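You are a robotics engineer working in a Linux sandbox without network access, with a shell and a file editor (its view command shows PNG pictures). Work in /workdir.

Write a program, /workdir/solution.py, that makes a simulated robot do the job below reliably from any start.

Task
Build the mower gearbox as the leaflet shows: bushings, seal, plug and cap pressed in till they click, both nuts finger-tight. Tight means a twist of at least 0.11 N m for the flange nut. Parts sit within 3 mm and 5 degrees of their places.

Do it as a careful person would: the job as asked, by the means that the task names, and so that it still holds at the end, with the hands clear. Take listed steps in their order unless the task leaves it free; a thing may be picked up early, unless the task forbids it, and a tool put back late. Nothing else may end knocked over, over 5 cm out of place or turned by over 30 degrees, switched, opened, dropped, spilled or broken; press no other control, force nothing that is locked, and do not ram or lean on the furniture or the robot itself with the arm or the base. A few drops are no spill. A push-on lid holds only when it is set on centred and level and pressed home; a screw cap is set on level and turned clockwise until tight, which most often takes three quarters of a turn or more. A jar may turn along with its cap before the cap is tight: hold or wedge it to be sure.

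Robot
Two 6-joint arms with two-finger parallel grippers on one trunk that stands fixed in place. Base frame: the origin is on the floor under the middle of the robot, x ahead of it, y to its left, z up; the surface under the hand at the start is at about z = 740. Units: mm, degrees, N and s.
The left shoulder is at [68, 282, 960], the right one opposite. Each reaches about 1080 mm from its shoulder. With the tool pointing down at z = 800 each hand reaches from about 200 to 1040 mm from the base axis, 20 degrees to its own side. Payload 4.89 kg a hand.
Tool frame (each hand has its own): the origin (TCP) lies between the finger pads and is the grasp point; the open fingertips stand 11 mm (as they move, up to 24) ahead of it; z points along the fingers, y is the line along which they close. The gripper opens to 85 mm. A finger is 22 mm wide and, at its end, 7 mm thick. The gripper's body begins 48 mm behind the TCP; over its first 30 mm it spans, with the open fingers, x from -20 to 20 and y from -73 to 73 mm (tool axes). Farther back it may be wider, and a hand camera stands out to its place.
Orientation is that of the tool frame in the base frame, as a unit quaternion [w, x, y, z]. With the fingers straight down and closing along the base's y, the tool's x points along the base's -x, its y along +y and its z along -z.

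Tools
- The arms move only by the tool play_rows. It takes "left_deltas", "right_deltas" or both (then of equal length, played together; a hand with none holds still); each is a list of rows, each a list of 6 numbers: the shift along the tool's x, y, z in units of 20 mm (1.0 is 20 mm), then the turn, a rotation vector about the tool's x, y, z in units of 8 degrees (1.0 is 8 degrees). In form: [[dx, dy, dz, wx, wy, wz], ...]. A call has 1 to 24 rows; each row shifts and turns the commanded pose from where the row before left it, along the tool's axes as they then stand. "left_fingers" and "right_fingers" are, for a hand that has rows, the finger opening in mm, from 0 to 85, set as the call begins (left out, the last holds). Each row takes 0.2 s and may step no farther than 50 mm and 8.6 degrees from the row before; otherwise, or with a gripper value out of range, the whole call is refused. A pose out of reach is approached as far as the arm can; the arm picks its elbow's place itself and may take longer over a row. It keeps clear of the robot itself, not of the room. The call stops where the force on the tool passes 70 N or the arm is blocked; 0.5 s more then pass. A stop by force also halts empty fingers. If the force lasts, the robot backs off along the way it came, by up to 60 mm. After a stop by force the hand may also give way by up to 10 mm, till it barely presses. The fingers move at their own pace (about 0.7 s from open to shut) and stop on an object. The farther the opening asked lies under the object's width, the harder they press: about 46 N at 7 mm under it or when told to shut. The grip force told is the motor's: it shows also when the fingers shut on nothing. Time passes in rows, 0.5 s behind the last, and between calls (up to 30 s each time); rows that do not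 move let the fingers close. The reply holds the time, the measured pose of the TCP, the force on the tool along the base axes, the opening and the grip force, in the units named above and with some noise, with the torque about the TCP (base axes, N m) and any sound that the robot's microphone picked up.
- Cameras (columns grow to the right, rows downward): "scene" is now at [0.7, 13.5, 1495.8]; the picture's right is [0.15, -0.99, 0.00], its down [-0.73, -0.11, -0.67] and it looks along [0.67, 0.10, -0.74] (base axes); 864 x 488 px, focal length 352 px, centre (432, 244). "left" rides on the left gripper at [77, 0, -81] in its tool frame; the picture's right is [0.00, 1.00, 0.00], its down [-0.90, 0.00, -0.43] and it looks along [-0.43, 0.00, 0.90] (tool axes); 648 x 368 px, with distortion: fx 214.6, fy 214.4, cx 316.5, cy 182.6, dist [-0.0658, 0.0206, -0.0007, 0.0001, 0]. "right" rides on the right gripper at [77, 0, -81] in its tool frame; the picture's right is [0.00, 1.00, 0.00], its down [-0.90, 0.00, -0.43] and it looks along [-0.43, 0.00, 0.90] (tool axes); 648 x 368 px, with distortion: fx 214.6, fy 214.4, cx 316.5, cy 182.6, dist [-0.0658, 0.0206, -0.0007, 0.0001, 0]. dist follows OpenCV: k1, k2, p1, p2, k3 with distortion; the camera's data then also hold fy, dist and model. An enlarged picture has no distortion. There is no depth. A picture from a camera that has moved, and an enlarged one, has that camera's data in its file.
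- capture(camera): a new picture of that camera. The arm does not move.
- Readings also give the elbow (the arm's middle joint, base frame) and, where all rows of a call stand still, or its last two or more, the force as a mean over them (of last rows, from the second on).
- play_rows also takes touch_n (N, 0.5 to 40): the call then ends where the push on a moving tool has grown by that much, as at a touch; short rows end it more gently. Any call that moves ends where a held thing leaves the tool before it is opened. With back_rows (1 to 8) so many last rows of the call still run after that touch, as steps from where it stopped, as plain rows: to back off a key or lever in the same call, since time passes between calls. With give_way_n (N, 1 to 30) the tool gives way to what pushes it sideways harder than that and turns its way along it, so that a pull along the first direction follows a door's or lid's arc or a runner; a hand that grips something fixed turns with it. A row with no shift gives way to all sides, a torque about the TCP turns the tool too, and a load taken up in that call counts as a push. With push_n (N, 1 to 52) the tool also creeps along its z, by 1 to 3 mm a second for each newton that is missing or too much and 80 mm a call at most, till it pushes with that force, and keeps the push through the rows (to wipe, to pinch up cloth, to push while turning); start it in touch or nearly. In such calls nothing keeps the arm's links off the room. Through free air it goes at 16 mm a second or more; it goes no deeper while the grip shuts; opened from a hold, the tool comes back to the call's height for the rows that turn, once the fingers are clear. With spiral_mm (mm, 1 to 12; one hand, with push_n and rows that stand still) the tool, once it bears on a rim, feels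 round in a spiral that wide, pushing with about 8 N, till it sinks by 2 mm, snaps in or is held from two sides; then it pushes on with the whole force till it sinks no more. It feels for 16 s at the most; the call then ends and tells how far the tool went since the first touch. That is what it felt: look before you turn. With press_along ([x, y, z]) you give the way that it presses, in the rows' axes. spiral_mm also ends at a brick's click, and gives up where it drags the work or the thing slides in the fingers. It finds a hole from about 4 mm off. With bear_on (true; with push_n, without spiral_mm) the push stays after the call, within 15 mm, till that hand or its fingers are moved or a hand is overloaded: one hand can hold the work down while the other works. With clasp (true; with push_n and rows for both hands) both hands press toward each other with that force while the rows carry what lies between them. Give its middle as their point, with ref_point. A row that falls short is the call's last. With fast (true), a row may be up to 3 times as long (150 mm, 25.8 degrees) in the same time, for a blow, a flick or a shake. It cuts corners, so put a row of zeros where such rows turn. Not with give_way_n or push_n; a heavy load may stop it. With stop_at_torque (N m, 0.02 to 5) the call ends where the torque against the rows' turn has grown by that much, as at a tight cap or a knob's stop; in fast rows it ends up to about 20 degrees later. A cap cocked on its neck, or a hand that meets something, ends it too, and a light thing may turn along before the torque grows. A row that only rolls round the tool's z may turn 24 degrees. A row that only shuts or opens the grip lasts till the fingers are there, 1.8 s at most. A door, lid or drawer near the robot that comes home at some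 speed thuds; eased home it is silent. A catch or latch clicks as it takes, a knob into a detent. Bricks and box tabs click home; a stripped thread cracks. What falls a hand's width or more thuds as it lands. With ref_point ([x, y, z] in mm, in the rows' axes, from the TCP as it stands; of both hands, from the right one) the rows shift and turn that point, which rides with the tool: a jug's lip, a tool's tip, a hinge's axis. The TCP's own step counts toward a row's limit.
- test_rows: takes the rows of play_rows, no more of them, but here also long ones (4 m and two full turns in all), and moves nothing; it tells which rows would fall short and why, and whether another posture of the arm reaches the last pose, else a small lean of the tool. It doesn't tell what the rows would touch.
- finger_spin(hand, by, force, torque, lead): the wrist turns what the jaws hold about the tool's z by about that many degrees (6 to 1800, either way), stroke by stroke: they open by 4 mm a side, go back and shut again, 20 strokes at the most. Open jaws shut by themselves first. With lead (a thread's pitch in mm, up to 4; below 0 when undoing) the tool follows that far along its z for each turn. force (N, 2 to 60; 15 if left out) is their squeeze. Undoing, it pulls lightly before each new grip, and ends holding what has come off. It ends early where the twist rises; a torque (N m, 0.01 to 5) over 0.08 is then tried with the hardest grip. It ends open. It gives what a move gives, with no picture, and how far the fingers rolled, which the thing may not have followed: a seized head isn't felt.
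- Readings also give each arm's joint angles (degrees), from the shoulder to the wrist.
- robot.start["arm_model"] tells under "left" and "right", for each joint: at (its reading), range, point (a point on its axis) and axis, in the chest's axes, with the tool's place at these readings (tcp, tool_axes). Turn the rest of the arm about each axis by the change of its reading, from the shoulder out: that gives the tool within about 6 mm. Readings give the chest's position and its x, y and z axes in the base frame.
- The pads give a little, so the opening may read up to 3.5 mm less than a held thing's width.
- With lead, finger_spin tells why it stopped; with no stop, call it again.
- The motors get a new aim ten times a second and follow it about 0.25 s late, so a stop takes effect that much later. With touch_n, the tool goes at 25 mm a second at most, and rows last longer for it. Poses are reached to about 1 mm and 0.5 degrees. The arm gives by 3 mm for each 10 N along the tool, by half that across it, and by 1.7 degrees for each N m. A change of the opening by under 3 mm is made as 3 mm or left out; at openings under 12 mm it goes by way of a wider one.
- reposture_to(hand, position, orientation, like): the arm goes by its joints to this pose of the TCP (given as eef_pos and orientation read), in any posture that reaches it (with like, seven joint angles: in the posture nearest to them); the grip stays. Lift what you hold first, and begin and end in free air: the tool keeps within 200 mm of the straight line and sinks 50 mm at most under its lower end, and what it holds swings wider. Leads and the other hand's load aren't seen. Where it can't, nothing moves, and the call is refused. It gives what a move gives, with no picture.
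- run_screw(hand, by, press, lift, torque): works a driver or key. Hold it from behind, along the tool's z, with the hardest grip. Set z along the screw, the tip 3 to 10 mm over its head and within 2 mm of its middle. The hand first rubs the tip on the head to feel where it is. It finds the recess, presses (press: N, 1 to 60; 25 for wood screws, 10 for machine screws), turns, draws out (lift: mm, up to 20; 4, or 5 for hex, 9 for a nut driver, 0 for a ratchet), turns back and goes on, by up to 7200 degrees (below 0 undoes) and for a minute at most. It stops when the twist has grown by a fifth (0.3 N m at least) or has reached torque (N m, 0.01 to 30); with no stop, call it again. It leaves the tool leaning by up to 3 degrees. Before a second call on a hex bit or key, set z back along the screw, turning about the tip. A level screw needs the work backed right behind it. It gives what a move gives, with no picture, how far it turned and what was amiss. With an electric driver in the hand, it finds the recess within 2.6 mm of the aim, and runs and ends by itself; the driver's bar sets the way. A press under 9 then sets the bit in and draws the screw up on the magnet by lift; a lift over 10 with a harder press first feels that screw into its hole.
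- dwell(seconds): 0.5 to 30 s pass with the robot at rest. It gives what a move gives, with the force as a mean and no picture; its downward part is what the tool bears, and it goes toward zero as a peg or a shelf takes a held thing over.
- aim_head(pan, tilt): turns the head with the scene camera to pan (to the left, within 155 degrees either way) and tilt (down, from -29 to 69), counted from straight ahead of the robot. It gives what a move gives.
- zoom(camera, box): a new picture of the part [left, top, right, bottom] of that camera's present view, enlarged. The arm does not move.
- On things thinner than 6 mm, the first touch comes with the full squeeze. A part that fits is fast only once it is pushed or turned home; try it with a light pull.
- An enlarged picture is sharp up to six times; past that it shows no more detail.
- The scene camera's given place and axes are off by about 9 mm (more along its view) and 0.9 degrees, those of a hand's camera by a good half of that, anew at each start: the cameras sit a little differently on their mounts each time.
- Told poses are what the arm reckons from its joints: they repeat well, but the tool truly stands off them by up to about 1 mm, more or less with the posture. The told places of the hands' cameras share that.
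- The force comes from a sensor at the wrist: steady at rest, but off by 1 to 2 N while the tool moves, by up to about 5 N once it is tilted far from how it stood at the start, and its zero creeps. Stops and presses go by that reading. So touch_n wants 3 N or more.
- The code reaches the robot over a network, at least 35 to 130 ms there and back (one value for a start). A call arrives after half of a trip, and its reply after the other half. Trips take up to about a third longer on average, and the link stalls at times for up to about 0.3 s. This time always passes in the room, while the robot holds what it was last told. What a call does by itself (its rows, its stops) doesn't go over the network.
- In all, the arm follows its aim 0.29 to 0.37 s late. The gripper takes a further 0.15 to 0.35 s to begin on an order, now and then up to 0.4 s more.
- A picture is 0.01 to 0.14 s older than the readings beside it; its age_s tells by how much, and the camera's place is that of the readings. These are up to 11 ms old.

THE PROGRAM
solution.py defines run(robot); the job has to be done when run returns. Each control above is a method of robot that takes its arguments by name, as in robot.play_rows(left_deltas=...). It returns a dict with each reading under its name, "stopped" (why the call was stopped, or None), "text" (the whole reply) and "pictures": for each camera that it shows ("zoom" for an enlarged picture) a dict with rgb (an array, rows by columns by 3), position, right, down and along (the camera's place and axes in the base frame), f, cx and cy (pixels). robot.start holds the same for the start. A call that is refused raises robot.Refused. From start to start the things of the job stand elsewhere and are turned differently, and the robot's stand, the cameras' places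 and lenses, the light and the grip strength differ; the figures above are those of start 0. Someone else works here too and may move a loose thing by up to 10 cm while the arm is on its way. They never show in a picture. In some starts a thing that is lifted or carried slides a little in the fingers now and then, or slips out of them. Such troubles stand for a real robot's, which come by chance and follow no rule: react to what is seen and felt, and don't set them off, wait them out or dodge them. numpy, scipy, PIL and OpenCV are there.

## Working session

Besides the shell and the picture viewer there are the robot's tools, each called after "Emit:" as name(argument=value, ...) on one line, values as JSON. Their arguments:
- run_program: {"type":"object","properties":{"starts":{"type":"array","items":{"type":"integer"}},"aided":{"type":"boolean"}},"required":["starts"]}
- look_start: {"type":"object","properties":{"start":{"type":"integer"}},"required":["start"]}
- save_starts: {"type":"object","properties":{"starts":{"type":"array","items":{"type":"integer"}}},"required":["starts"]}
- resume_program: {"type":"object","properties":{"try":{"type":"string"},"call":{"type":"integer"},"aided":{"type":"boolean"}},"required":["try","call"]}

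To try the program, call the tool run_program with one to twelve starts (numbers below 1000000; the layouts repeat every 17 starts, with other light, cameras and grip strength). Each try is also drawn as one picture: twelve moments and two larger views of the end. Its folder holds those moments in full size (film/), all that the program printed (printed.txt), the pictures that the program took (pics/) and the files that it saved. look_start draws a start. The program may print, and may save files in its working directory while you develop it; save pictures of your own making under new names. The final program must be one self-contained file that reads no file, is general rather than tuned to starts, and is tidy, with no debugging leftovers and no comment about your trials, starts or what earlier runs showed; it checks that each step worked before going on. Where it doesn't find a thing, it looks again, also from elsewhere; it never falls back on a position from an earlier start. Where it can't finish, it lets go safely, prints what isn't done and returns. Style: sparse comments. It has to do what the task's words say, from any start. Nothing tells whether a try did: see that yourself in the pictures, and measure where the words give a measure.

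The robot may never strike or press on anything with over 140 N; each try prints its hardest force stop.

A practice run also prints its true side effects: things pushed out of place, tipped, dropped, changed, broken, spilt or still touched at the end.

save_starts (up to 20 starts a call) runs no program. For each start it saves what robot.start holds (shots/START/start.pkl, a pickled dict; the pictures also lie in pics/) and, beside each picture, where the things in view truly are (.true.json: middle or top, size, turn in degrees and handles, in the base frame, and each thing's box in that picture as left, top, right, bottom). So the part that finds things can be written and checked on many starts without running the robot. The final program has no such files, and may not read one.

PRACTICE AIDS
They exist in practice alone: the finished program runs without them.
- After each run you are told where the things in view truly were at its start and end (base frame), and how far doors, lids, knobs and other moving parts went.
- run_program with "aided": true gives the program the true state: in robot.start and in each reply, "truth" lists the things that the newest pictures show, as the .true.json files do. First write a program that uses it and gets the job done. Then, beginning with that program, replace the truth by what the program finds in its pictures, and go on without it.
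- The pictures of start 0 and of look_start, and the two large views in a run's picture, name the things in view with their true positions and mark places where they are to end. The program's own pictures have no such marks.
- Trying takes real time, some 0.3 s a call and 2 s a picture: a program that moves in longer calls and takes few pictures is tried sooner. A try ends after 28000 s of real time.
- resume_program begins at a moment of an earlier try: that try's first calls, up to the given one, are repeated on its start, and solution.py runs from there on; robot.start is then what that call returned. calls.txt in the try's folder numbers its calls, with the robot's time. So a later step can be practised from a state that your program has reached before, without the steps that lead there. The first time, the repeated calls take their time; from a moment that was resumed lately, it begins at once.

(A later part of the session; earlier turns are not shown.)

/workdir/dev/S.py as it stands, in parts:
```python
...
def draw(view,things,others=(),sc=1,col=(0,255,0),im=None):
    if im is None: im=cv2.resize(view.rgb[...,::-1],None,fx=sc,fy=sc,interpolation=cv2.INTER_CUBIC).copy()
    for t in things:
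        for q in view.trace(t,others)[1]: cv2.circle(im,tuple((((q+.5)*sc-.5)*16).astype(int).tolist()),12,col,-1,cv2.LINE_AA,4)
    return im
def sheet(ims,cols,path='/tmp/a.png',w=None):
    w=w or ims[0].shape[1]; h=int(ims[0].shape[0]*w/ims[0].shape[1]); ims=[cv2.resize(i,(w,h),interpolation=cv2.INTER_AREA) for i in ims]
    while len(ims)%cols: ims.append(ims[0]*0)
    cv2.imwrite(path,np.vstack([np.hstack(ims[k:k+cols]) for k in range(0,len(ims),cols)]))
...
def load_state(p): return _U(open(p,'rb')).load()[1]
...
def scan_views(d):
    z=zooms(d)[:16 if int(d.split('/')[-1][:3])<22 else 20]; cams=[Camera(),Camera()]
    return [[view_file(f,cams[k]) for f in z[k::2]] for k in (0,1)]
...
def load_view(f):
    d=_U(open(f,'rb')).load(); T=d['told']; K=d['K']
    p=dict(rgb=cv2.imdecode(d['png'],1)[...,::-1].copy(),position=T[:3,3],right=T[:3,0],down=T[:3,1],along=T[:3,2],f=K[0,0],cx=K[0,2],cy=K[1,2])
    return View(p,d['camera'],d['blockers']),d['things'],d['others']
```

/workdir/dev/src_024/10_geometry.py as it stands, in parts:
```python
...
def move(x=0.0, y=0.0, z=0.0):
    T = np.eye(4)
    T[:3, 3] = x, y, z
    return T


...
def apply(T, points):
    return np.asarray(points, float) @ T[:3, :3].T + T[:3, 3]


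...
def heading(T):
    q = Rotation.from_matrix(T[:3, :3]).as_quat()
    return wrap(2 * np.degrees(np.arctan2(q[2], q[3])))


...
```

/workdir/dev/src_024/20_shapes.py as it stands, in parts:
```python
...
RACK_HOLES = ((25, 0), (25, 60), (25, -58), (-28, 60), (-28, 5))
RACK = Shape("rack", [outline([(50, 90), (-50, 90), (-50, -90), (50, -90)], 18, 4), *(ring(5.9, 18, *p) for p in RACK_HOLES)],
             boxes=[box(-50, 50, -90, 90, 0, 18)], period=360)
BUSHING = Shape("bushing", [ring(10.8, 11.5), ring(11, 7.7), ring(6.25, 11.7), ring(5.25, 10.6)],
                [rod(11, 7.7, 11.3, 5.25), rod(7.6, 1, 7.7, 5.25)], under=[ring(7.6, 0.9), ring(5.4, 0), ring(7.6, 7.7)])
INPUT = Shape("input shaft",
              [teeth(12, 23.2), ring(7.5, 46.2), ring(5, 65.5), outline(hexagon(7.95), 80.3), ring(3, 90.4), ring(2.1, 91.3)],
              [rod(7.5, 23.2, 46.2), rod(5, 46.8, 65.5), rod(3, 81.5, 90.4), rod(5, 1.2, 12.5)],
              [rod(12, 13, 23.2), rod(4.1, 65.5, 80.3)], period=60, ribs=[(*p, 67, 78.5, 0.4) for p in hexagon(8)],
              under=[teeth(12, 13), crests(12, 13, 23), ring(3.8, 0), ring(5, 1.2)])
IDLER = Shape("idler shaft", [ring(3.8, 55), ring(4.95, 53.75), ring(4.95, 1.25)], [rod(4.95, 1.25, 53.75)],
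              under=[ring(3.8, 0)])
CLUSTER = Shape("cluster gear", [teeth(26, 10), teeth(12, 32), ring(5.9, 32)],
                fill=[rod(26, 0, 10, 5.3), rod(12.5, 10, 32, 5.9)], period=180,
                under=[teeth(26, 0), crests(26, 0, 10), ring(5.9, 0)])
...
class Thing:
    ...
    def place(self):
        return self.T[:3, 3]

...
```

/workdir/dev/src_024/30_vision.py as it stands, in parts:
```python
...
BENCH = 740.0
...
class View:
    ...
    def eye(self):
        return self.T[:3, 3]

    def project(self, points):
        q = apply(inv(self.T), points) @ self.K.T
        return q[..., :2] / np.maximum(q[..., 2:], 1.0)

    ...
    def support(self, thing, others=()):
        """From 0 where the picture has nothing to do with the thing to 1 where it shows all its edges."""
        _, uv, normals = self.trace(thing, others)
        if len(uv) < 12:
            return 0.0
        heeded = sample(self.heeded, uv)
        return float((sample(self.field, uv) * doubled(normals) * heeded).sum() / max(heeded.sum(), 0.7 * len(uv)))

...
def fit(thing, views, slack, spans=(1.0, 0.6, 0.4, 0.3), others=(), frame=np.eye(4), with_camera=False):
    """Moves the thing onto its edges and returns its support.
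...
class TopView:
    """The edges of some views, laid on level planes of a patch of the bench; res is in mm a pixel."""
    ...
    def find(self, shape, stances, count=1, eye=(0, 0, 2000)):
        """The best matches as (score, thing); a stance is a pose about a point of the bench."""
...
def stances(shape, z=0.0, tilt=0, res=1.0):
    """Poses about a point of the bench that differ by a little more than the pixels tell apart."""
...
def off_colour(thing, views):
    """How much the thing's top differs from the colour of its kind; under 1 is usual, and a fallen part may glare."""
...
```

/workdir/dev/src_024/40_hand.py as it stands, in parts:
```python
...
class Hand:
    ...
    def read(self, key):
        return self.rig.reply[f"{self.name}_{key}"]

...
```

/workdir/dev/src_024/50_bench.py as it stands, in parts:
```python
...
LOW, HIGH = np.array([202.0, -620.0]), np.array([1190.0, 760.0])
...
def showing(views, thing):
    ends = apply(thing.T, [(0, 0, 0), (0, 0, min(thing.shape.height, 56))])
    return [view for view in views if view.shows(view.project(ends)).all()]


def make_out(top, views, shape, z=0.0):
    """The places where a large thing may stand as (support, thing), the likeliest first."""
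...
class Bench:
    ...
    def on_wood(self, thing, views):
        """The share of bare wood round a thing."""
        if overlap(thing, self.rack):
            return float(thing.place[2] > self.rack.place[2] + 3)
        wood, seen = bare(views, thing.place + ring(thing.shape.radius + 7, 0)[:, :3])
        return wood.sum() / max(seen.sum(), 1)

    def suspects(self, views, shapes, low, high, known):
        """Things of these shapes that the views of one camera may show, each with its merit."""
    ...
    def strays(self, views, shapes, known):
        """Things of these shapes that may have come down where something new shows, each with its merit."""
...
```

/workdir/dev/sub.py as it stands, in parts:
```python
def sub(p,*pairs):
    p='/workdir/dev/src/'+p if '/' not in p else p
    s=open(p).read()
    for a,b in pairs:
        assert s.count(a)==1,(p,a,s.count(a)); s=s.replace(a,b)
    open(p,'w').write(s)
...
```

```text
truly, at the end (base frame, mm): gear case middle [694.0, 74.0, 775.0], turned 82.0 degrees; input shaft middle [686.0, 343.0, 786.0], turned -172.0 degrees; idler shaft middle [925.0, 265.0, 773.0], turned -90.0 degrees; cluster gear middle [820.0, 62.0, 756.0], turned 44.0 degrees; output gear middle [962.0, 114.0, 784.0], turned 130.0 degrees; dowel pin middle [713.0, 219.0, 750.0], turned -162.0 degrees; dowel pin middle [980.0, 393.0, 750.0], turned 166.0 degrees; gear cover middle [922.0, -216.0, 762.0], turned 134.0 degrees; drive pulley middle [830.0, 423.0, 747.0], turned -13.0 degrees; bronze bushing middle [699.0, 104.0, 750.0], turned 145.0 degrees; bronze bushing middle [688.0, 29.0, 750.0], turned 128.0 degrees; bronze bushing middle [693.0, 67.0, 750.0], turned 63.0 degrees; flange nut middle [759.0, -153.0, 746.0], turned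 38.0 degrees; flange nut middle [857.0, -14.0, 746.0], turned -97.0 degrees; oil seal middle [582.0, -225.0, 744.0], turned 46.0 degrees; vent plug middle [700.0, -371.0, 749.0], turned -48.0 degrees
Traceback (most recent call last):
  File "solution.py", line 2256, in run
    job.persist(job.install)
    ~~~~~~~~~~~^^^^^^^^^^^^^
  File "solution.py", line 2162, in persist
    looks = self.recover(looks)
  File "solution.py", line 2279, in recover
    try: return _recover(job, looks)
                ~~~~~~~~^^^^^^^^^^^^
  File "solution.py", line 2144, in recover
    self.look_again(looks % 2 == 1)
    ~~~~~~~~~~~~~~~^^^^^^^^^^^^^^^^
  File "solution.py", line 1528, in look_again
    self.take_stock(groups, low, high)
    ~~~~~~~~~~~~~~~^^^^^^^^^^^^^^^^^^^
  File "solution.py", line 1461, in take_stock
    suspects += self.bench.strays(sum(groups, []), dict.fromkeys(wanted), self.things())
                ~~~~~~~~~~~~~~~~~^^^^^^^^^^^^^^^^^^^^^^^^^^^^^^^^^^^^^^^^^^^^^^^^^^^^^^^
  File "solution.py", line 2275, in strays
    return _strays(B, views, shapes, known)
  File "solution.py", line 1167, in strays
    support, thing = make_out_lie(shape, own, place, ledges(place, shape, known))
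                                                     ~~~~~~^^^^^^^^^^^^^^^^^^^^^
  File "solution.py", line 1020, in ledges
    return [0] * bench + sorted(heights)
           ~~~~^~~~~~~
TypeError: can't multiply sequence by non-int of type 'numpy.bool'

start 81: the program ran to its end; ended at 250 s after 141 calls; force stops 0; side effects: none; picture: runs/024_start81/film.png
truly, at the start (base frame, mm): gear case middle [534.0, 37.0, 775.0], turned -162.0 degrees; input shaft middle [522.0, 311.0, 786.0], turned 57.0 degrees; idler shaft middle [775.0, 365.0, 773.0], turned -90.0 degrees; cluster gear middle [656.0, 225.0, 756.0], turned 139.0 degrees; output gear middle [683.0, 332.0, 784.0], turned 7.0 degrees; dowel pin middle [587.0, 521.0, 750.0], turned -10.0 degrees; dowel pin middle [796.0, 78.0, 750.0], turned 24.0 degrees; gear cover middle [777.0, -48.0, 762.0], turned -80.0 degrees; drive pulley middle [807.0, 232.0, 747.0], turned -159.0 degrees; bronze bushing middle [555.0, 427.0, 746.0], turned 130.0 degrees; bronze bushing middle [690.0, 130.0, 746.0], turned 56.0 degrees; bronze bushing middle [659.0, 509.0, 746.0], turned -177.0 degrees; flange nut middle [751.0, 126.0, 746.0], turned -68.0 degrees; flange nut middle [614.0, -73.0, 746.0], turned 95.0 degrees; oil seal middle [572.0, -119.0, 744.0], turned -29.0 degrees; vent plug middle [676.0, 21.0, 749.0], turned -35.0 degrees
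truly, at the end (base frame, mm): gear case middle [533.0, 37.0, 775.0], turned -161.0 degrees; input shaft middle [551.0, 382.0, 750.0], turned -155.0 degrees; idler shaft middle [775.0, 365.0, 773.0], turned -90.0 degrees; cluster gear middle [656.0, 225.0, 756.0], turned 139.0 degrees; output gear middle [683.0, 332.0, 784.0], turned 7.0 degrees; dowel pin middle [587.0, 521.0, 750.0], turned -10.0 degrees; dowel pin middle [796.0, 78.0, 750.0], turned 24.0 degrees; gear cover middle [777.0, -48.0, 762.0], turned -80.0 degrees; drive pulley middle [807.0, 232.0, 747.0], turned -159.0 degrees; bronze bushing middle [540.0, 39.0, 750.0], turned 133.0 degrees; bronze bushing middle [576.0, 51.0, 750.0], turned 90.0 degrees; bronze bushing middle [504.0, 27.0, 750.0], turned -174.0 degrees; flange nut middle [751.0, 126.0, 746.0], turned -68.0 degrees; flange nut middle [614.0, -73.0, 746.0], turned 95.0 degrees; oil seal middle [572.0, -119.0, 744.0], turned -29.0 degrees; vent plug middle [676.0, 21.0, 749.0], turned -35.0 degrees
Traceback (most recent call last):
  File "solution.py", line 2256, in run
    job.persist(job.install)
    ~~~~~~~~~~~^^^^^^^^^^^^^
  File "solution.py", line 2162, in persist
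    looks = self.recover(looks)
  File "solution.py", line 2279, in recover
    try: return _recover(job, looks)
                ~~~~~~~~^^^^^^^^^^^^
  File "solution.py", line 2144, in recover
    self.look_again(looks % 2 == 1)
    ~~~~~~~~~~~~~~~^^^^^^^^^^^^^^^^
  File "solution.py", line 1528, in look_again
    self.take_stock(groups, low, high)
    ~~~~~~~~~~~~~~~^^^^^^^^^^^^^^^^^^^
  File "solution.py", line 1461, in take_stock
    suspects += self.bench.strays(sum(groups, []), dict.fromkeys(wanted), self.things())
                ~~~~~~~~~~~~~~~~~^^^^^^^^^^^^^^^^^^^^^^^^^^^^^^^^^^^^^^^^^^^^^^^^^^^^^^^
  File "solution.py", line 2275, in strays
    return _strays(B, views, shapes, known)
  File "solution.py", line 1167, in strays
    support, thing = make_out_lie(shape, own, place, ledges(place, shape, known))
                                                     ~~~~~~^^^^^^^^^^^^^^^^^^^^^
  File "solution.py", line 1020, in ledges
    return [0] * bench + sorted(heights)
           ~~~~^~~~~~~
TypeError: can't multiply sequence by non-int of type 'numpy.bool'

start 82: the program ran to its end; ended at 362 s after 196 calls; force stops 0; side effects: none; picture: runs/024_start82/film.png
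truly, at the start (base frame, mm): gear case middle [825.0, 48.0, 775.0], turned -107.0 degrees; input shaft middle [644.0, 161.0, 786.0], turned -38.0 degrees; idler shaft middle [875.0, 265.0, 773.0], turned -90.0 degrees; cluster gear middle [755.0, -346.0, 756.0], turned 8.0 degrees; output gear middle [595.0, 85.0, 784.0], turned -79.0 degrees; dowel pin middle [749.0, 237.0, 750.0], turned 146.0 degrees; dowel pin middle [715.0, 268.0, 750.0], turned -55.0 degrees; gear cover middle [825.0, -202.0, 762.0], turned -69.0 degrees; drive pulley middle [771.0, 314.0, 747.0], turned 105.0 degrees; bronze bushing middle [555.0, 241.0, 746.0], turned -82.0 degrees; bronze bushing middle [639.0, 218.0, 746.0], turned 89.0 degrees; bronze bushing middle [652.0, 275.0, 746.0], turned 99.0 degrees; flange nut middle [675.0, -212.0, 746.0], turned 113.0 degrees; flange nut middle [631.0, -32.0, 746.0], turned -79.0 degrees; oil seal middle [937.0, -230.0, 744.0], turned 149.0 degrees; vent plug middle [937.0, -114.0, 749.0], turned -120.0 degrees
truly, at the end (base frame, mm): gear case middle [599.0, -165.0, 775.0], turned -107.0 degrees; input shaft middle [613.0, -122.0, 789.0], turned -138.0 degrees; idler shaft middle [601.0, -158.0, 770.0], turned 162.0 degrees; cluster gear middle [734.0, -316.0, 756.0], turned 19.0 degrees; output gear middle [595.0, 85.0, 784.0], turned -79.0 degrees; dowel pin middle [749.0, 237.0, 750.0], turned 146.0 degrees; dowel pin middle [715.0, 268.0, 750.0], turned -55.0 degrees; gear cover middle [825.0, -202.0, 762.0], turned -69.0 degrees; drive pulley middle [771.0, 314.0, 747.0], turned 105.0 degrees; bronze bushing middle [601.0, -158.0, 750.0], turned 170.0 degrees; bronze bushing middle [613.0, -122.0, 750.0], turned 27.0 degrees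; bronze bushing middle [590.0, -194.0, 750.0], turned -8.0 degrees; flange nut middle [675.0, -212.0, 746.0], turned 113.0 degrees; flange nut middle [631.0, -32.0, 746.0], turned -79.0 degrees; oil seal middle [937.0, -230.0, 744.0], turned 149.0 degrees; vent plug middle [937.0, -114.0, 749.0], turned -120.0 degrees
Traceback (most recent call last):
  File "solution.py", line 2256, in run
    job.persist(job.install)
    ~~~~~~~~~~~^^^^^^^^^^^^^
  File "solution.py", line 2162, in persist
    looks = self.recover(looks)
  File "solution.py", line 2279, in recover
    try: return _recover(job, looks)
                ~~~~~~~~^^^^^^^^^^^^
  File "solution.py", line 2144, in recover
    self.look_again(looks % 2 == 1)
    ~~~~~~~~~~~~~~~^^^^^^^^^^^^^^^^
  File "solution.py", line 1528, in look_again
    self.take_stock(groups, low, high)
    ~~~~~~~~~~~~~~~^^^^^^^^^^^^^^^^^^^
  File "solution.py", line 1461, in take_stock
    suspects += self.bench.strays(sum(groups, []), dict.fromkeys(wanted), self.things())
                ~~~~~~~~~~~~~~~~~^^^^^^^^^^^^^^^^^^^^^^^^^^^^^^^^^^^^^^^^^^^^^^^^^^^^^^^
  File "solution.py", line 2275, in strays
    return _strays(B, views, shapes, known)
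  File "solution.py", line 1167, in strays
    support, thing = make_out_lie(shape, own, place, ledges(place, shape, known))
                                                     ~~~~~~^^^^^^^^^^^^^^^^^^^^^
  File "solution.py", line 1020, in ledges
    return [0] * bench + sorted(heights)
           ~~~~^~~~~~~
TypeError: can't multiply sequence by non-int of type 'numpy.bool'

start 83: the program ran to its end; ended at 157 s after 77 calls; force stops 0; side effects: none; picture: runs/024_start83/film.png
truly, at the start (base frame, mm): gear case middle [584.0, -87.0, 775.0], turned -173.0 degrees; input shaft middle [912.0, 208.0, 786.0], turned 17.0 degrees; idler shaft middle [825.0, 165.0, 773.0], turned -90.0 degrees; cluster gear middle [831.0, -206.0, 756.0], turned 5.0 degrees; output gear middle [722.0, 108.0, 784.0], turned 143.0 degrees; dowel pin middle [811.0, -50.0, 750.0], turned -61.0 degrees; dowel pin middle [865.0, -18.0, 750.0], turned 131.0 degrees; gear cover middle [807.0, -365.0, 762.0], turned 98.0 degrees; drive pulley middle [562.0, 95.0, 747.0], turned 85.0 degrees; bronze bushing middle [879.0, 59.0, 746.0], turned 77.0 degrees; bronze bushing middle [747.0, -98.0, 746.0], turned 83.0 degrees; bronze bushing middle [680.0, 213.0, 746.0], turned -81.0 degrees; flange nut middle [711.0, -11.0, 746.0], turned -146.0 degrees; flange nut middle [858.0, -114.0, 746.0], turned 9.0 degrees; oil seal middle [649.0, -336.0, 744.0], turned -66.0 degrees; vent plug middle [708.0, -367.0, 749.0], turned -2.0 degrees
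truly, at the end (base frame, mm): gear case middle [584.0, -87.0, 775.0], turned -173.0 degrees; input shaft middle [912.0, 208.0, 786.0], turned 17.0 degrees; idler shaft middle [825.0, 165.0, 773.0], turned -90.0 degrees; cluster gear middle [831.0, -206.0, 756.0], turned 5.0 degrees; output gear middle [722.0, 108.0, 784.0], turned 143.0 degrees; dowel pin middle [811.0, -50.0, 750.0], turned -61.0 degrees; dowel pin middle [865.0, -18.0, 750.0], turned 131.0 degrees; gear cover middle [807.0, -365.0, 762.0], turned 98.0 degrees; drive pulley middle [562.0, 95.0, 747.0], turned 85.0 degrees; bronze bushing middle [879.0, 59.0, 746.0], turned 77.0 degrees; bronze bushing middle [674.0, -164.0, 746.0], turned 98.0 degrees; bronze bushing middle [680.0, 213.0, 746.0], turned -81.0 degrees; flange nut middle [711.0, -11.0, 746.0], turned -146.0 degrees; flange nut middle [858.0, -114.0, 746.0], turned 9.0 degrees; oil seal middle [649.0, -336.0, 744.0], turned -66.0 degrees; vent plug middle [708.0, -367.0, 749.0], turned -2.0 degrees
Traceback (most recent call last):
  File "solution.py", line 2256, in run
    job.persist(job.install)
    ~~~~~~~~~~~^^^^^^^^^^^^^
  File "solution.py", line 2162, in persist
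    looks = self.recover(looks)
  File "solution.py", line 2279, in recover
    try: return _recover(job, looks)
                ~~~~~~~~^^^^^^^^^^^^
  File "solution.py", line 2144, in recover
    self.look_again(looks % 2 == 1)
    ~~~~~~~~~~~~~~~^^^^^^^^^^^^^^^^
  File "solution.py", line 1528, in look_again
    self.take_stock(groups, low, high)
    ~~~~~~~~~~~~~~~^^^^^^^^^^^^^^^^^^^
  File "solution.py", line 1461, in take_stock
    suspects += self.bench.strays(sum(groups, []), dict.fromkeys(wanted), self.things())
                ~~~~~~~~~~~~~~~~~^^^^^^^^^^^^^^^^^^^^^^^^^^^^^^^^^^^^^^^^^^^^^^^^^^^^^^^
  File "solution.py", line 2275, in strays
    return _strays(B, views, shapes, known)
  File "solution.py", line 1167, in strays
    support, thing = make_out_lie(shape, own, place, ledges(place, shape, known))
                                                     ~~~~~~^^^^^^^^^^^^^^^^^^^^^
  File "solution.py", line 1020, in ledges
    return [0] * bench + sorted(heights)
           ~~~~^~~~~~~
TypeError: can't multiply sequence by non-int of type 'numpy.bool'

start 84: the program ran to its end; ended at 256 s after 150 calls; force stops 0; side effects: none; picture: runs/024_start84/film.png
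truly, at the start (base frame, mm): gear case middle [656.0, 57.0, 775.0], turned -84.0 degrees; input shaft middle [511.0, 315.0, 786.0], turned -130.0 degrees; idler shaft middle [775.0, 265.0, 773.0], turned -90.0 degrees; cluster gear middle [666.0, -137.0, 756.0], turned -18.0 degrees; output gear middle [808.0, 58.0, 784.0], turned 124.0 degrees; dowel pin middle [722.0, 438.0, 750.0], turned 55.0 degrees; dowel pin middle [839.0, 326.0, 750.0], turned -107.0 degrees; gear cover middle [776.0, -227.0, 762.0], turned 74.0 degrees; drive pulley middle [800.0, 142.0, 747.0], turned -74.0 degrees; bronze bushing middle [495.0, 95.0, 746.0], turned 28.0 degrees; bronze bushing middle [775.0, 424.0, 746.0], turned 87.0 degrees; bronze bushing middle [505.0, -49.0, 746.0], turned 27.0 degrees; flange nut middle [566.0, 73.0, 746.0], turned -143.0 degrees; flange nut middle [576.0, 32.0, 746.0], turned -152.0 degrees; oil seal middle [829.0, -34.0, 744.0], turned -176.0 degrees; vent plug middle [574.0, -129.0, 749.0], turned 67.0 degrees
truly, at the end (base frame, mm): gear case middle [657.0, 57.0, 775.0], turned -84.0 degrees; input shaft middle [644.0, 168.0, 756.0], turned -118.0 degrees; idler shaft middle [775.0, 265.0, 773.0], turned -90.0 degrees; cluster gear middle [666.0, -137.0, 756.0], turned -18.0 degrees; output gear middle [808.0, 58.0, 784.0], turned 124.0 degrees; dowel pin middle [722.0, 438.0, 750.0], turned 55.0 degrees; dowel pin middle [839.0, 326.0, 750.0], turned -107.0 degrees; gear cover middle [776.0, -227.0, 762.0], turned 74.0 degrees; drive pulley middle [800.0, 142.0, 747.0], turned -74.0 degrees; bronze bushing middle [652.0, 102.0, 750.0], turned -27.0 degrees; bronze bushing middle [660.0, 26.0, 750.0], turned -12.0 degrees; bronze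 bushing middle [656.0, 64.0, 750.0], turned 17.0 degrees; flange nut middle [566.0, 73.0, 746.0], turned -143.0 degrees; flange nut middle [576.0, 32.0, 746.0], turned -152.0 degrees; oil seal middle [829.0, -34.0, 744.0], turned -176.0 degrees; vent plug middle [574.0, -129.0, 749.0], turned 67.0 degrees
Traceback (most recent call last):
  File "solution.py", line 2256, in run
    job.persist(job.install)
    ~~~~~~~~~~~^^^^^^^^^^^^^
  File "solution.py", line 2162, in persist
    looks = self.recover(looks)
  File "solution.py", line 2279, in recover
    try: return _recover(job, looks)
                ~~~~~~~~^^^^^^^^^^^^
  File "solution.py", line 2144, in recover
    self.look_again(looks % 2 == 1)
    ~~~~~~~~~~~~~~~^^^^^^^^^^^^^^^^
  File "solution.py", line 1528, in look_again
    self.take_stock(groups, low, high)
    ~~~~~~~~~~~~~~~^^^^^^^^^^^^^^^^^^^
  File "solution.py", line 1461, in take_stock
    suspects += self.bench.strays(sum(groups, []), dict.fromkeys(wanted), self.things())
                ~~~~~~~~~~~~~~~~~^^^^^^^^^^^^^^^^^^^^^^^^^^^^^^^^^^^^^^^^^^^^^^^^^^^^^^^
  File "solution.py", line 2275, in strays
    return _strays(B, views, shapes, known)
  File "solution.py", line 1167, in strays
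    support, thing = make_out_lie(shape, own, place, ledges(place, shape, known))
                                                     ~~~~~~^^^^^^^^^^^^^^^^^^^^^
  File "solution.py", line 1020, in ledges
    return [0] * bench + sorted(heights)
           ~~~~^~~~~~~
TypeError: can't multiply sequence by non-int of type 'numpy.bool'

start 85: the program ran to its end; ended at 182 s after 94 calls; force stops 0; side effects: none; picture: runs/024_start85/film.png
truly, at the start (base frame, mm): gear case middle [576.0, 249.0, 775.0], turned -85.0 degrees; input shaft middle [821.0, 218.0, 786.0], turned -161.0 degrees; idler shaft middle [825.0, 365.0, 773.0], turned -90.0 degrees; cluster gear middle [756.0, -200.0, 756.0], turned 165.0 degrees; output gear middle [825.0, 307.0, 790.0], turned -90.0 degrees; dowel pin middle [826.0, 525.0, 750.0], turned 39.0 degrees; dowel pin middle [705.0, 334.0, 750.0], turned -40.0 degrees; gear cover middle [811.0, -14.0, 762.0], turned 115.0 degrees; drive pulley middle [659.0, 539.0, 747.0], turned -35.0 degrees; bronze bushing middle [676.0, 283.0, 746.0], turned 116.0 degrees; bronze bushing middle [796.0, 163.0, 746.0], turned -30.0 degrees; bronze bushing middle [667.0, 409.0, 746.0], turned -155.0 degrees; flange nut middle [706.0, 196.0, 746.0], turned -11.0 degrees; flange nut middle [576.0, -153.0, 746.0], turned 65.0 degrees; oil seal middle [636.0, -36.0, 744.0], turned -114.0 degrees; vent plug middle [502.0, -55.0, 749.0], turned 111.0 degrees
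truly, at the end (base frame, mm): gear case middle [576.0, 249.0, 775.0], turned -85.0 degrees; input shaft middle [821.0, 218.0, 786.0], turned -161.0 degrees; idler shaft middle [825.0, 365.0, 773.0], turned -90.0 degrees; cluster gear middle [756.0, -200.0, 756.0], turned 165.0 degrees; output gear middle [825.0, 307.0, 790.0], turned -90.0 degrees; dowel pin middle [826.0, 525.0, 750.0], turned 39.0 degrees; dowel pin middle [705.0, 334.0, 750.0], turned -40.0 degrees; gear cover middle [811.0, -14.0, 762.0], turned 115.0 degrees; drive pulley middle [659.0, 539.0, 747.0], turned -35.0 degrees; bronze bushing middle [572.0, 294.0, 750.0], turned 31.0 degrees; bronze bushing middle [796.0, 163.0, 746.0], turned -30.0 degrees; bronze bushing middle [704.0, 476.0, 746.0], turned -151.0 degrees; flange nut middle [706.0, 196.0, 746.0], turned -11.0 degrees; flange nut middle [576.0, -153.0, 746.0], turned 65.0 degrees; oil seal middle [636.0, -36.0, 744.0], turned -114.0 degrees; vent plug middle [502.0, -55.0, 749.0], turned 111.0 degrees
Traceback (most recent call last):
  File "solution.py", line 2256, in run
    job.persist(job.install)
    ~~~~~~~~~~~^^^^^^^^^^^^^
  File "solution.py", line 2162, in persist
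    looks = self.recover(looks)
  File "solution.py", line 2279, in recover
    try: return _recover(job, looks)
                ~~~~~~~~^^^^^^^^^^^^
  File "solution.py", line 2144, in recover
    self.look_again(looks % 2 == 1)
    ~~~~~~~~~~~~~~~^^^^^^^^^^^^^^^^
  File "solution.py", line 1528, in look_again
    self.take_stock(groups, low, high)
    ~~~~~~~~~~~~~~~^^^^^^^^^^^^^^^^^^^
  File "solution.py", line 1461, in take_stock
    suspects += self.bench.strays(sum(groups, []), dict.fromkeys(wanted), self.things())
                ~~~~~~~~~~~~~~~~~^^^^^^^^^^^^^^^^^^^^^^^^^^^^^^^^^^^^^^^^^^^^^^^^^^^^^^^
  File "solution.py", line 2275, in strays
    return _strays(B, views, shapes, known)
  File "solution.py", line 1167, in strays
    support, thing = make_out_lie(shape, own, place, ledges(place, shape, known))
                                                     ~~~~~~^^^^^^^^^^^^^^^^^^^^^
  File "solution.py", line 1020, in ledges
    return [0] * bench + sorted(heights)
           ~~~~^~~~~~~
TypeError: can't multiply sequence by non-int of type 'numpy.bool'

start 86: the program ran to its end; ended at 182 s after 95 calls; force stops 0; side effects: none; picture: runs/024_start86/film.png
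truly, at the start (base frame, mm): gear case middle [770.0, 197.0, 775.0], turned -8.0 degrees; input shaft middle [940.0, 239.0, 786.0], turned 115.0 degrees; idler shaft middle [875.0, 365.0, 773.0], turned -90.0 degrees; cluster gear middle [612.0, -50.0, 756.0], turned 87.0 degrees; output gear middle [918.0, 146.0, 784.0], turned 172.0 degrees; dowel pin middle [676.0, 434.0, 750.0], turned -66.0 degrees; dowel pin middle [873.0, 521.0, 750.0], turned 109.0 degrees; gear cover middle [831.0, -147.0, 762.0], turned -128.0 degrees; drive pulley middle [707.0, 342.0, 747.0], turned -56.0 degrees; bronze bushing middle [796.0, 508.0, 746.0], turned -159.0 degrees; bronze bushing middle [731.0, 74.0, 746.0], turned -107.0 degrees; bronze bushing middle [826.0, 116.0, 746.0], turned 75.0 degrees; flange nut middle [686.0, -255.0, 746.0], turned -176.0 degrees; flange nut middle [779.0, 28.0, 746.0], turned -4.0 degrees; oil seal middle [937.0, 66.0, 744.0], turned 156.0 degrees; vent plug middle [721.0, 116.0, 749.0], turned 81.0 degrees
truly, at the end (base frame, mm): gear case middle [771.0, 197.0, 775.0], turned -8.0 degrees; input shaft middle [940.0, 239.0, 786.0], turned 115.0 degrees; idler shaft middle [875.0, 365.0, 773.0], turned -90.0 degrees; cluster gear middle [612.0, -50.0, 756.0], turned 87.0 degrees; output gear middle [918.0, 146.0, 784.0], turned 172.0 degrees; dowel pin middle [676.0, 434.0, 750.0], turned -66.0 degrees; dowel pin middle [873.0, 521.0, 750.0], turned 109.0 degrees; gear cover middle [831.0, -147.0, 762.0], turned -128.0 degrees; drive pulley middle [707.0, 342.0, 747.0], turned -56.0 degrees; bronze bushing middle [796.0, 508.0, 746.0], turned -159.0 degrees; bronze bushing middle [671.0, 98.0, 746.0], turned -107.0 degrees; bronze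 bushing middle [726.0, 203.0, 750.0], turned 157.0 degrees; flange nut middle [686.0, -255.0, 746.0], turned -176.0 degrees; flange nut middle [779.0, 28.0, 746.0], turned -4.0 degrees; oil seal middle [937.0, 66.0, 744.0], turned 156.0 degrees; vent plug middle [721.0, 116.0, 749.0], turned 81.0 degrees
Traceback (most recent call last):
  File "solution.py", line 2256, in run
    job.persist(job.install)
    ~~~~~~~~~~~^^^^^^^^^^^^^
  File "solution.py", line 2162, in persist
    looks = self.recover(looks)
  File "solution.py", line 2279, in recover
    try: return _recover(job, looks)
                ~~~~~~~~^^^^^^^^^^^^
  File "solution.py", line 2144, in recover
    self.look_again(looks % 2 == 1)
    ~~~~~~~~~~~~~~~^^^^^^^^^^^^^^^^
  File "solution.py", line 1528, in look_again
    self.take_stock(groups, low, high)
    ~~~~~~~~~~~~~~~^^^^^^^^^^^^^^^^^^^
  File "solution.py", line 1461, in take_stock
    suspects += self.bench.strays(sum(groups, []), dict.fromkeys(wanted), self.things())
                ~~~~~~~~~~~~~~~~~^^^^^^^^^^^^^^^^^^^^^^^^^^^^^^^^^^^^^^^^^^^^^^^^^^^^^^^
  File "solution.py", line 2275, in strays
    return _strays(B, views, shapes, known)
  File "solution.py", line 1167, in strays
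    support, thing = make_out_lie(shape, own, place, ledges(place, shape, known))
                                                     ~~~~~~^^^^^^^^^^^^^^^^^^^^^
  File "solution.py", line 1020, in ledges
    return [0] * bench + sorted(heights)
           ~~~~^~~~~~~
TypeError: can't multiply sequence by non-int of type 'numpy.bool'

start 87: the program ran to its end; ended at 339 s after 174 calls; force stops 0; side effects: none; picture: runs/024_start87/film.png
truly, at the start (base frame, mm): gear case middle [855.0, -20.0, 775.0], turned -97.0 degrees; input shaft middle [550.0, 166.0, 786.0], turned -18.0 degrees; idler shaft middle [875.0, 215.0, 773.0], turned -90.0 degrees; cluster gear middle [670.0, -135.0, 756.0], turned 32.0 degrees; output gear middle [680.0, 117.0, 784.0], turned 129.0 degrees; dowel pin middle [722.0, 213.0, 750.0], turned 7.0 degrees; dowel pin middle [773.0, 138.0, 750.0], turned -45.0 degrees; gear cover middle [823.0, -266.0, 762.0], turned 90.0 degrees; drive pulley middle [792.0, 363.0, 747.0], turned 113.0 degrees; bronze bushing middle [937.0, 218.0, 746.0], turned -78.0 degrees; bronze bushing middle [522.0, 54.0, 746.0], turned 39.0 degrees; bronze bushing middle [985.0, 271.0, 746.0], turned -138.0 degrees; flange nut middle [550.0, -288.0, 746.0], turned -126.0 degrees; flange nut middle [684.0, -274.0, 746.0], turned 21.0 degrees; oil seal middle [604.0, -209.0, 744.0], turned -17.0 degrees; vent plug middle [666.0, -1.0, 749.0], turned -105.0 degrees
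truly, at the end (base frame, mm): gear case middle [586.0, -44.0, 775.0], turned -97.0 degrees; input shaft middle [592.0, 1.0, 789.0], turned -97.0 degrees; idler shaft middle [720.0, 39.0, 745.0], turned 150.0 degrees; cluster gear middle [670.0, -135.0, 756.0], turned 32.0 degrees; output gear middle [680.0, 117.0, 784.0], turned 129.0 degrees; dowel pin middle [722.0, 213.0, 750.0], turned 7.0 degrees; dowel pin middle [773.0, 138.0, 750.0], turned -45.0 degrees; gear cover middle [823.0, -266.0, 762.0], turned 90.0 degrees; drive pulley middle [792.0, 363.0, 747.0], turned 113.0 degrees; bronze bushing middle [587.0, -37.0, 750.0], turned -129.0 degrees; bronze bushing middle [591.0, 1.0, 750.0], turned -27.0 degrees; bronze bushing middle [583.0, -74.0, 750.0], turned 168.0 degrees; flange nut middle [550.0, -288.0, 746.0], turned -126.0 degrees; flange nut middle [684.0, -274.0, 746.0], turned 21.0 degrees; oil seal middle [604.0, -209.0, 744.0], turned -17.0 degrees; vent plug middle [666.0, -1.0, 749.0], turned -105.0 degrees
Traceback (most recent call last):
  File "solution.py", line 2256, in run
    job.persist(job.install)
    ~~~~~~~~~~~^^^^^^^^^^^^^
  File "solution.py", line 2162, in persist
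    looks = self.recover(looks)
  File "solution.py", line 2279, in recover
    try: return _recover(job, looks)
                ~~~~~~~~^^^^^^^^^^^^
  File "solution.py", line 2144, in recover
    self.look_again(looks % 2 == 1)
    ~~~~~~~~~~~~~~~^^^^^^^^^^^^^^^^
  File "solution.py", line 1528, in look_again
    self.take_stock(groups, low, high)
    ~~~~~~~~~~~~~~~^^^^^^^^^^^^^^^^^^^
  File "solution.py", line 1461, in take_stock
    suspects += self.bench.strays(sum(groups, []), dict.fromkeys(wanted), self.things())
                ~~~~~~~~~~~~~~~~~^^^^^^^^^^^^^^^^^^^^^^^^^^^^^^^^^^^^^^^^^^^^^^^^^^^^^^^
  File "solution.py", line 2275, in strays
    return _strays(B, views, shapes, known)
  File "solution.py", line 1167, in strays
    support, thing = make_out_lie(shape, own, place, ledges(place, shape, known))
                                                     ~~~~~~^^^^^^^^^^^^^^^^^^^^^
  File "solution.py", line 1020, in ledges
    return [0] * bench + sorted(heights)
           ~~~~^~~~~~~
TypeError: can't multiply sequence by non-int of type 'numpy.bool'

start 88: the program ran to its end; ended at 283 s after 175 calls; force stops 0; side effects: none; picture: runs/024_start88/film.png
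truly, at the start (base frame, mm): gear case middle [608.0, 101.0, 775.0], turned -3.0 degrees; input shaft middle [907.0, 491.0, 786.0], turned -28.0 degrees; idler shaft middle [875.0, 365.0, 773.0], turned -90.0 degrees; cluster gear middle [738.0, -52.0, 756.0], turned -171.0 degrees; output gear middle [798.0, 82.0, 784.0], turned 149.0 degrees; dowel pin middle [865.0, 242.0, 750.0], turned -105.0 degrees; gear cover middle [840.0, -126.0, 762.0], turned 81.0 degrees; drive pulley middle [734.0, 296.0, 747.0], turned 45.0 degrees; bronze bushing middle [654.0, 448.0, 746.0], turned 37.0 degrees; bronze bushing middle [728.0, 179.0, 746.0], turned -73.0 degrees; bronze bushing middle [734.0, 435.0, 746.0], turned -145.0 degrees; flange nut middle [877.0, 102.0, 746.0], turned 69.0 degrees; flange nut middle [671.0, -131.0, 746.0], turned -66.0 degrees; oil seal middle [859.0, 179.0, 744.0], turned -130.0 degrees; vent plug middle [742.0, -215.0, 749.0], turned -38.0 degrees; push cap middle [759.0, 542.0, 746.0], turned 89.0 degrees
truly, at the end (base frame, mm): gear case middle [609.0, 100.0, 775.0], turned -3.0 degrees; input shaft middle [564.0, 103.0, 789.0], turned -48.0 degrees; idler shaft middle [875.0, 365.0, 773.0], turned -90.0 degrees; cluster gear middle [738.0, -52.0, 756.0], turned -171.0 degrees; output gear middle [798.0, 82.0, 784.0], turned 149.0 degrees; dowel pin middle [865.0, 242.0, 750.0], turned -105.0 degrees; gear cover middle [840.0, -126.0, 762.0], turned 81.0 degrees; drive pulley middle [734.0, 296.0, 747.0], turned 45.0 degrees; bronze bushing middle [602.0, 101.0, 750.0], turned 19.0 degrees; bronze bushing middle [564.0, 103.0, 750.0], turned -60.0 degrees; bronze bushing middle [640.0, 99.0, 750.0], turned -165.0 degrees;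 flange nut middle [671.0, -131.0, 746.0], turned -66.0 degrees; oil seal middle [859.0, 179.0, 744.0], turned -130.0 degrees; vent plug middle [742.0, -215.0, 749.0], turned -38.0 degrees; push cap middle [759.0, 542.0, 746.0], turned 89.0 degrees
Traceback (most recent call last):
  File "solution.py", line 2256, in run
    job.persist(job.install)
    ~~~~~~~~~~~^^^^^^^^^^^^^
  File "solution.py", line 2163, in persist
    return step()
  File "solution.py", line 2114, in install
    hand = self.supply(seat)
  File "solution.py", line 1972, in supply
    self.fetch(seat)
    ~~~~~~~~~~^^^^^^
  File "solution.py", line 1950, in fetch
    self.look_again(True)
    ~~~~~~~~~~~~~~~^^^^^^
  File "solution.py", line 1528, in look_again
    self.take_stock(groups, low, high)
    ~~~~~~~~~~~~~~~^^^^^^^^^^^^^^^^^^^
  File "solution.py", line 1461, in take_stock
    suspects += self.bench.strays(sum(groups, []), dict.fromkeys(wanted), self.things())
                ~~~~~~~~~~~~~~~~~^^^^^^^^^^^^^^^^^^^^^^^^^^^^^^^^^^^^^^^^^^^^^^^^^^^^^^^
  File "solution.py", line 2275, in strays
    return _strays(B, views, shapes, known)
  File "solution.py", line 1167, in strays
    support, thing = make_out_lie(shape, own, place, ledges(place, shape, known))
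                                                     ~~~~~~^^^^^^^^^^^^^^^^^^^^^
  File "solution.py", line 1020, in ledges
    return [0] * bench + sorted(heights)
           ~~~~^~~~~~~
TypeError: can't multiply sequence by non-int of type 'numpy.bool'
```

```bash
cd /workdir/dev && python3 - <<'E'
exec(open('/workdir/dev/sub.py').read())
sub('50_bench.py',("    return [0] * bench + sorted(heights)","    return sorted(heights | {0} if bench else heights)"))
E
grep -n "stock\|TROUBLE\|idler" ../runs/024_start88/log.txt | cut -c1-700; cat > /tmp/r4.py <<'E'
exec(open('/tmp/r2.py').read().split("if __name__")[0])
for s in (77,81):
    d=f'/workdir/runs/024_start{s}'; job=load_state(sorted(glob.glob(d+'/state_?.pkl'))[-1])
    vs=[load_view(f) for f in sorted(glob.glob(d+'/v/*_wide.pkl'))]
    views=[v[0] for v in vs]; known=vs[0][2]
    t0=time.time(); out=job.bench.strays(views,[BUSHING if s==77 else INPUT],known); print(len(out),time.time()-t0)
E
python3 /tmp/r4.py | cut -c1-150
```

```text
27:      stock [('oil seal', [858.0, 180.0, 740.0]), ('pulley', [733.0, 296.0, 740.0]), ('bushing', [654.0, 448.0, 740.0]), ('push cap', [758.0, 543.0, 740.0]), ('flange nut', [877.0, 102.0, 738.0]), ('vent plug', [741.0, -215.0, 738.0]), ('flange nut', [671.0, -131.0, 738.0]), ('input shaft', [906.0, 491.0, 740.0]), ('output gear', [797.0, 82.0, 738.0]), ('bushing', [733.0, 435.0, 740.0]), ('bushing', [727.0, 179.0, 740.0]), ('dowel pin', [864.0, 243.0, 740.0]), ('dowel pin', [924.0, 86.0, 738.0])] of 15
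219:    self.take_stock(groups, low, high)
221:  File "solution.py", line 1461, in take_stock
    stray [442. -48.] 0.60 False 0.90 0.86 0.00 1.26
    stray [ 486. -180.] 0.46 False 0.32 1.70 0.00 0.41
    stray [430.  96.] 0.41 False 0.26 3.41 180.00 -0.11
    stray [594.  92.] 0.20 False 0.42 1.32 67.00 0.31
    stray [574.  88.] 0.16 False 0.35 2.65 180.00 -0.14
    stray [ 506. -184.] 0.16 False 0.32 1.70 0.00 0.15
    stray [570.   8.] 0.15 False 0.24 0.79 180.00 0.35
    stray [570. 108.] 0.15 False 0.38 2.60 180.00 -0.09
    stray [446.  60.] 0.15 False 0.35 1.66 67.00 0.15
    stray [518. 140.] 0.14 False 0.43 1.87 67.00 0.20
    stray [542.  48.] 0.13 False 0.27 0.85 180.00 0.33
    stray [418.  60.] 0.13 False 0.39 1.73 67.00 0.16
12 12.72176456451416
    stray [546. 372.] 0.69 False 0.36 1.06 99.00 1.04
    stray [542. 352.] 0.66 False 0.34 1.11 99.00 0.99
    stray [554. 392.] 0.56 False 0.35 1.08 99.00 1.01
    stray [646. 224.] 0.53 False 0.19 1.64 0.00 0.43
    stray [562. 420.] 0.38 False 0.28 1.38 99.00 0.64
    stray [634.  44.] 0.38 False 0.21 1.52 99.00 0.43
    stray [674. 304.] 0.36 False 0.17 2.30 99.00 0.17
    stray [562. 356.] 0.31 False 0.36 1.06 99.00 0.85
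    stray [562.  96.] 0.30 False 0.19 0.30 99.00 0.50
    stray [470.  64.] 0.29 False 0.22 1.08 99.00 0.49
    stray [530.  84.] 0.29 False 0.19 0.97 99.00 0.49
    stray [610. 104.] 0.27 False 0.16 1.10 99.00 0.45
    stray [450.  36.] 0.52 True 0.22 0.30 99.00 0.62
    stray [466. -24.] 0.47 True 0.20 0.75 99.00 0.62
    stray [630.  48.] 0.40 True 0.19 1.10 99.00 0.57
    stray [534.  76.] 0.35 True 0.19 0.31 99.00 0.55
    stray [470.  32.] 0.35 True 0.22 0.29 99.00 0.55
    stray [510.  68.] 0.35 True 0.20 0.30 99.00 0.55
    stray [482.  -4.] 0.34 True 0.22 0.29 99.00 0.54
    stray [506.  24.] 0.33 True 0.16 0.27 99.00 0.53
20 56.27131104469299
```

```bash
cd /workdir/runs; for d in 02[34]_start*; do echo -n "$d "; grep -m1 "stock" $d/log.txt | grep -o "('" | wc -l; done | awk '$2!=15'; sed -n 1,30p 024_start88/log.txt | grep -v "^#" | cut -c1-200; cat > /tmp/r5.py <<'E'
exec(open('/tmp/r2.py').read().split("if __name__")[0])
d='/workdir/runs/024_start88'; job=load_state(d+'/state_-1.pkl')
G=scan_views(d)
for g,h in zip(G,job.hands):
    for v in g: v.camera=h.camera
ims=[]
for p,sh in (((738,-52,740),CLUSTER),((875,365,746),IDLER)):
    t=Thing(sh,move(*p))
    for g in G:
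        for v in showing(g,t):
            u=v.project(t.middle).astype(int); im=cv2.copyMakeBorder(v.rgb[...,::-1].copy(),90,90,90,90,0)[u[1]:u[1]+180,u[0]:u[0]+180]
            ims.append(cv2.resize(im,(360,360),interpolation=cv2.INTER_CUBIC))
sheet(ims,5)
for g in G:
    eyes=np.array([v.eye[:2] for v in g]); patch=np.maximum(LOW,eyes.min(0)-230),np.minimum(HIGH,eyes.max(0)+(340,230))
    out=job.bench.suspects(g,[CLUSTER,IDLER],*patch,[job.case])
    for m,t in sorted(out,key=lambda h:-h[0])[:8]: print(t.shape.name,'%.2f'%m,t.place,off_colour(t,showing(g,t)),job.bench.on_wood(t,showing(g,t)))
    print()
E
python3 /tmp/r5.py
```

```text
024_start88 13
      calibrated left case 0.93 [-0.18 -2.59 17.34  0.11 -0.34  0.64] 739.54 [0.09 0.04]
      calibrated right case 0.93 [-2.07 -3.31 -3.35 -0.4   0.34 -0.13] 738.39 [0.09 0.03]
      stock [('oil seal', [858.0, 180.0, 740.0]), ('pulley', [733.0, 296.0, 740.0]), ('bushing', [654.0, 448.0, 740.0]), ('push cap', [758.0, 543.0, 740.0]), ('flange nut', [877.0, 102.0, 738.0]), ('v
      lower 1.61 [-0.02  0.45 -1.61  0.11  0.03  0.09]
idler shaft 0.31 [739.   438.65 740.1 ] 0.5989652991130241 0.7457627118644068
idler shaft 0.09 [645.   449.65 740.1 ] 1.1413350374768034 0.7288135593220338
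cluster gear -0.03 [703.   648.65 740.1 ] 1.317782593394884 0.8611111111111112
cluster gear -0.05 [703.   592.65 740.1 ] 1.3215701899465822 1.0
idler shaft -0.08 [844.   182.65 740.1 ] 1.1653598662074358 0.6949152542372882
cluster gear -0.12 [905.   490.65 740.1 ] 1.6752934353520712 1.0
cluster gear -0.14 [769.   592.65 740.1 ] 1.6104557611809596 1.0
idler shaft -0.15 [915.   101.65 740.1 ] 1.2064691550997464 1.0

cluster gear 0.54 [737.   -52.04 739.9 ] 1.4812509324071639 1.0
idler shaft -0.07 [517.    61.96 739.9 ] 0.40564510365538586 1.0
idler shaft -0.10 [870.   -54.04 739.9 ] 0.3823585982835199 0.423728813559322
idler shaft -0.13 [ 824.   -495.04  739.9 ] 0.9395897629804056 1.0
cluster gear -0.13 [870.    90.96 739.9 ] 1.5743805191353861 1.0
idler shaft -0.14 [ 721.   -496.04  739.9 ] 0.6315754246617876 0.5932203389830508
idler shaft -0.19 [977.   -43.04 739.9 ] 0.8791594096904426 0.7796610169491526
cluster gear -0.27 [ 830.   -509.04  739.9 ] 1.5592191096303876 0.7083333333333334
```

View /tmp/a.png

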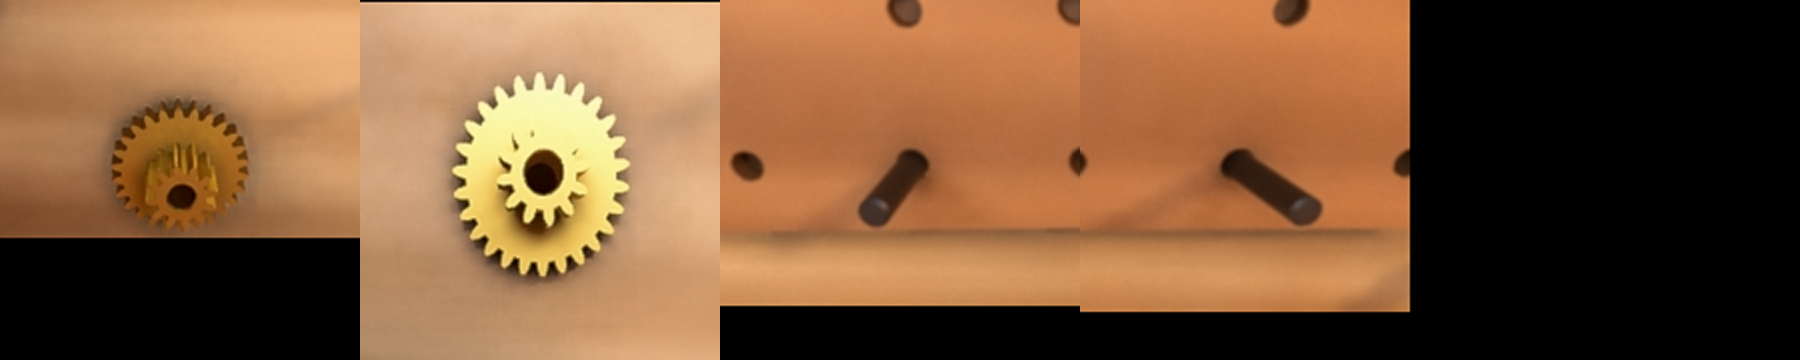

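```bash
cat > /tmp/r6.py <<'E'
exec(open('/tmp/r2.py').read().split("if __name__")[0])
d='/workdir/runs/024_start88'; job=load_state(d+'/state_-1.pkl')
G=scan_views(d)
for g,h in zip(G,job.hands):
    for v in g: v.camera=h.camera
print(job.bench.rack.place,heading(job.bench.rack.T),apply(job.bench.rack.T,[(x,y,0) for x,y in RACK_HOLES]))
g=G[0]; eyes=np.array([v.eye[:2] for v in g]); patch=np.maximum(LOW,eyes.min(0)-230),np.minimum(HIGH,eyes.max(0)+(340,230))
top=TopView(g,*patch,1.0,g[0].camera.bench)
print([(round(s,2),t.place[:2].round().tolist()) for s,t in top.find(IDLER,stances(IDLER,6),25)])
ims=[]
for v in g:
    t=Thing(IDLER,move(875,365,746))
    if showing([v],t):
        print(v.eye,v.support(t),fit(t,[v],(1,1,.7,.005,.005,5),(1.5,1.2,1)),t.place)
        ims.append(draw(v,[t,job.bench.rack]))
sheet(ims,2)
top=TopView(sum(G,[]),LOW,HIGH,3.0,BENCH)
print([(round(s,2),t.place.round().tolist(),round(heading(t.T))) for s,t in make_out(top,sum(G,[]),RACK)])
E
python3 /tmp/r6.py
```

```text
[849.59 364.86 740.  ] -0.017255791321019842 [[874.59 364.85 740.  ]
 [874.6  424.85 740.  ]
 [874.57 306.85 740.  ]
 [821.6  424.86 740.  ]
 [821.59 369.86 740.  ]]
[(0.57, [813.0, 430.0]), (0.56, [858.0, 430.0]), (0.55, [739.0, 281.0]), (0.52, [813.0, 384.0]), (0.49, [692.0, 578.0]), (0.48, [715.0, 630.0]), (0.45, [769.0, 579.0]), (0.45, [644.0, 450.0]), (0.45, [515.0, 94.0]), (0.44, [862.0, 641.0]), (0.44, [858.0, 118.0]), (0.43, [709.0, 439.0]), (0.43, [739.0, 439.0]), (0.43, [842.0, 183.0]), (0.41, [675.0, 136.0]), (0.38, [570.0, 122.0]), (0.38, [677.0, 89.0]), (0.37, [256.0, 151.0]), (0.37, [231.0, 394.0]), (0.37, [692.0, 630.0]), (0.37, [735.0, 182.0]), (0.37, [601.0, 121.0]), (0.37, [705.0, 184.0]), (0.36, [999.0, 16.0]), (0.36, [999.0, 46.0])]
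[ 769.47  459.81 1039.18] 0.647619689210824 0.6792553292308745 [874.41 364.77 745.87]
[ 769.33  199.65 1038.6 ] 0.5812270939662101 0.627490996263395 [874.33 364.62 745.67]
[(0.89, [850.0, 365.0, 740.0], 0), (0.88, [849.0, 365.0, 740.0], 0), (0.89, [850.0, 365.0, 740.0], 0), (0.89, [849.0, 365.0, 740.0], 0), (0.84, [847.0, 363.0, 740.0], 0), (0.61, [847.0, 369.0, 740.0], 0), (0.61, [847.0, 369.0, 740.0], 0), (0.26, [754.0, -116.0, 740.0], -9), (0.24, [833.0, -150.0, 740.0], 171)]
```

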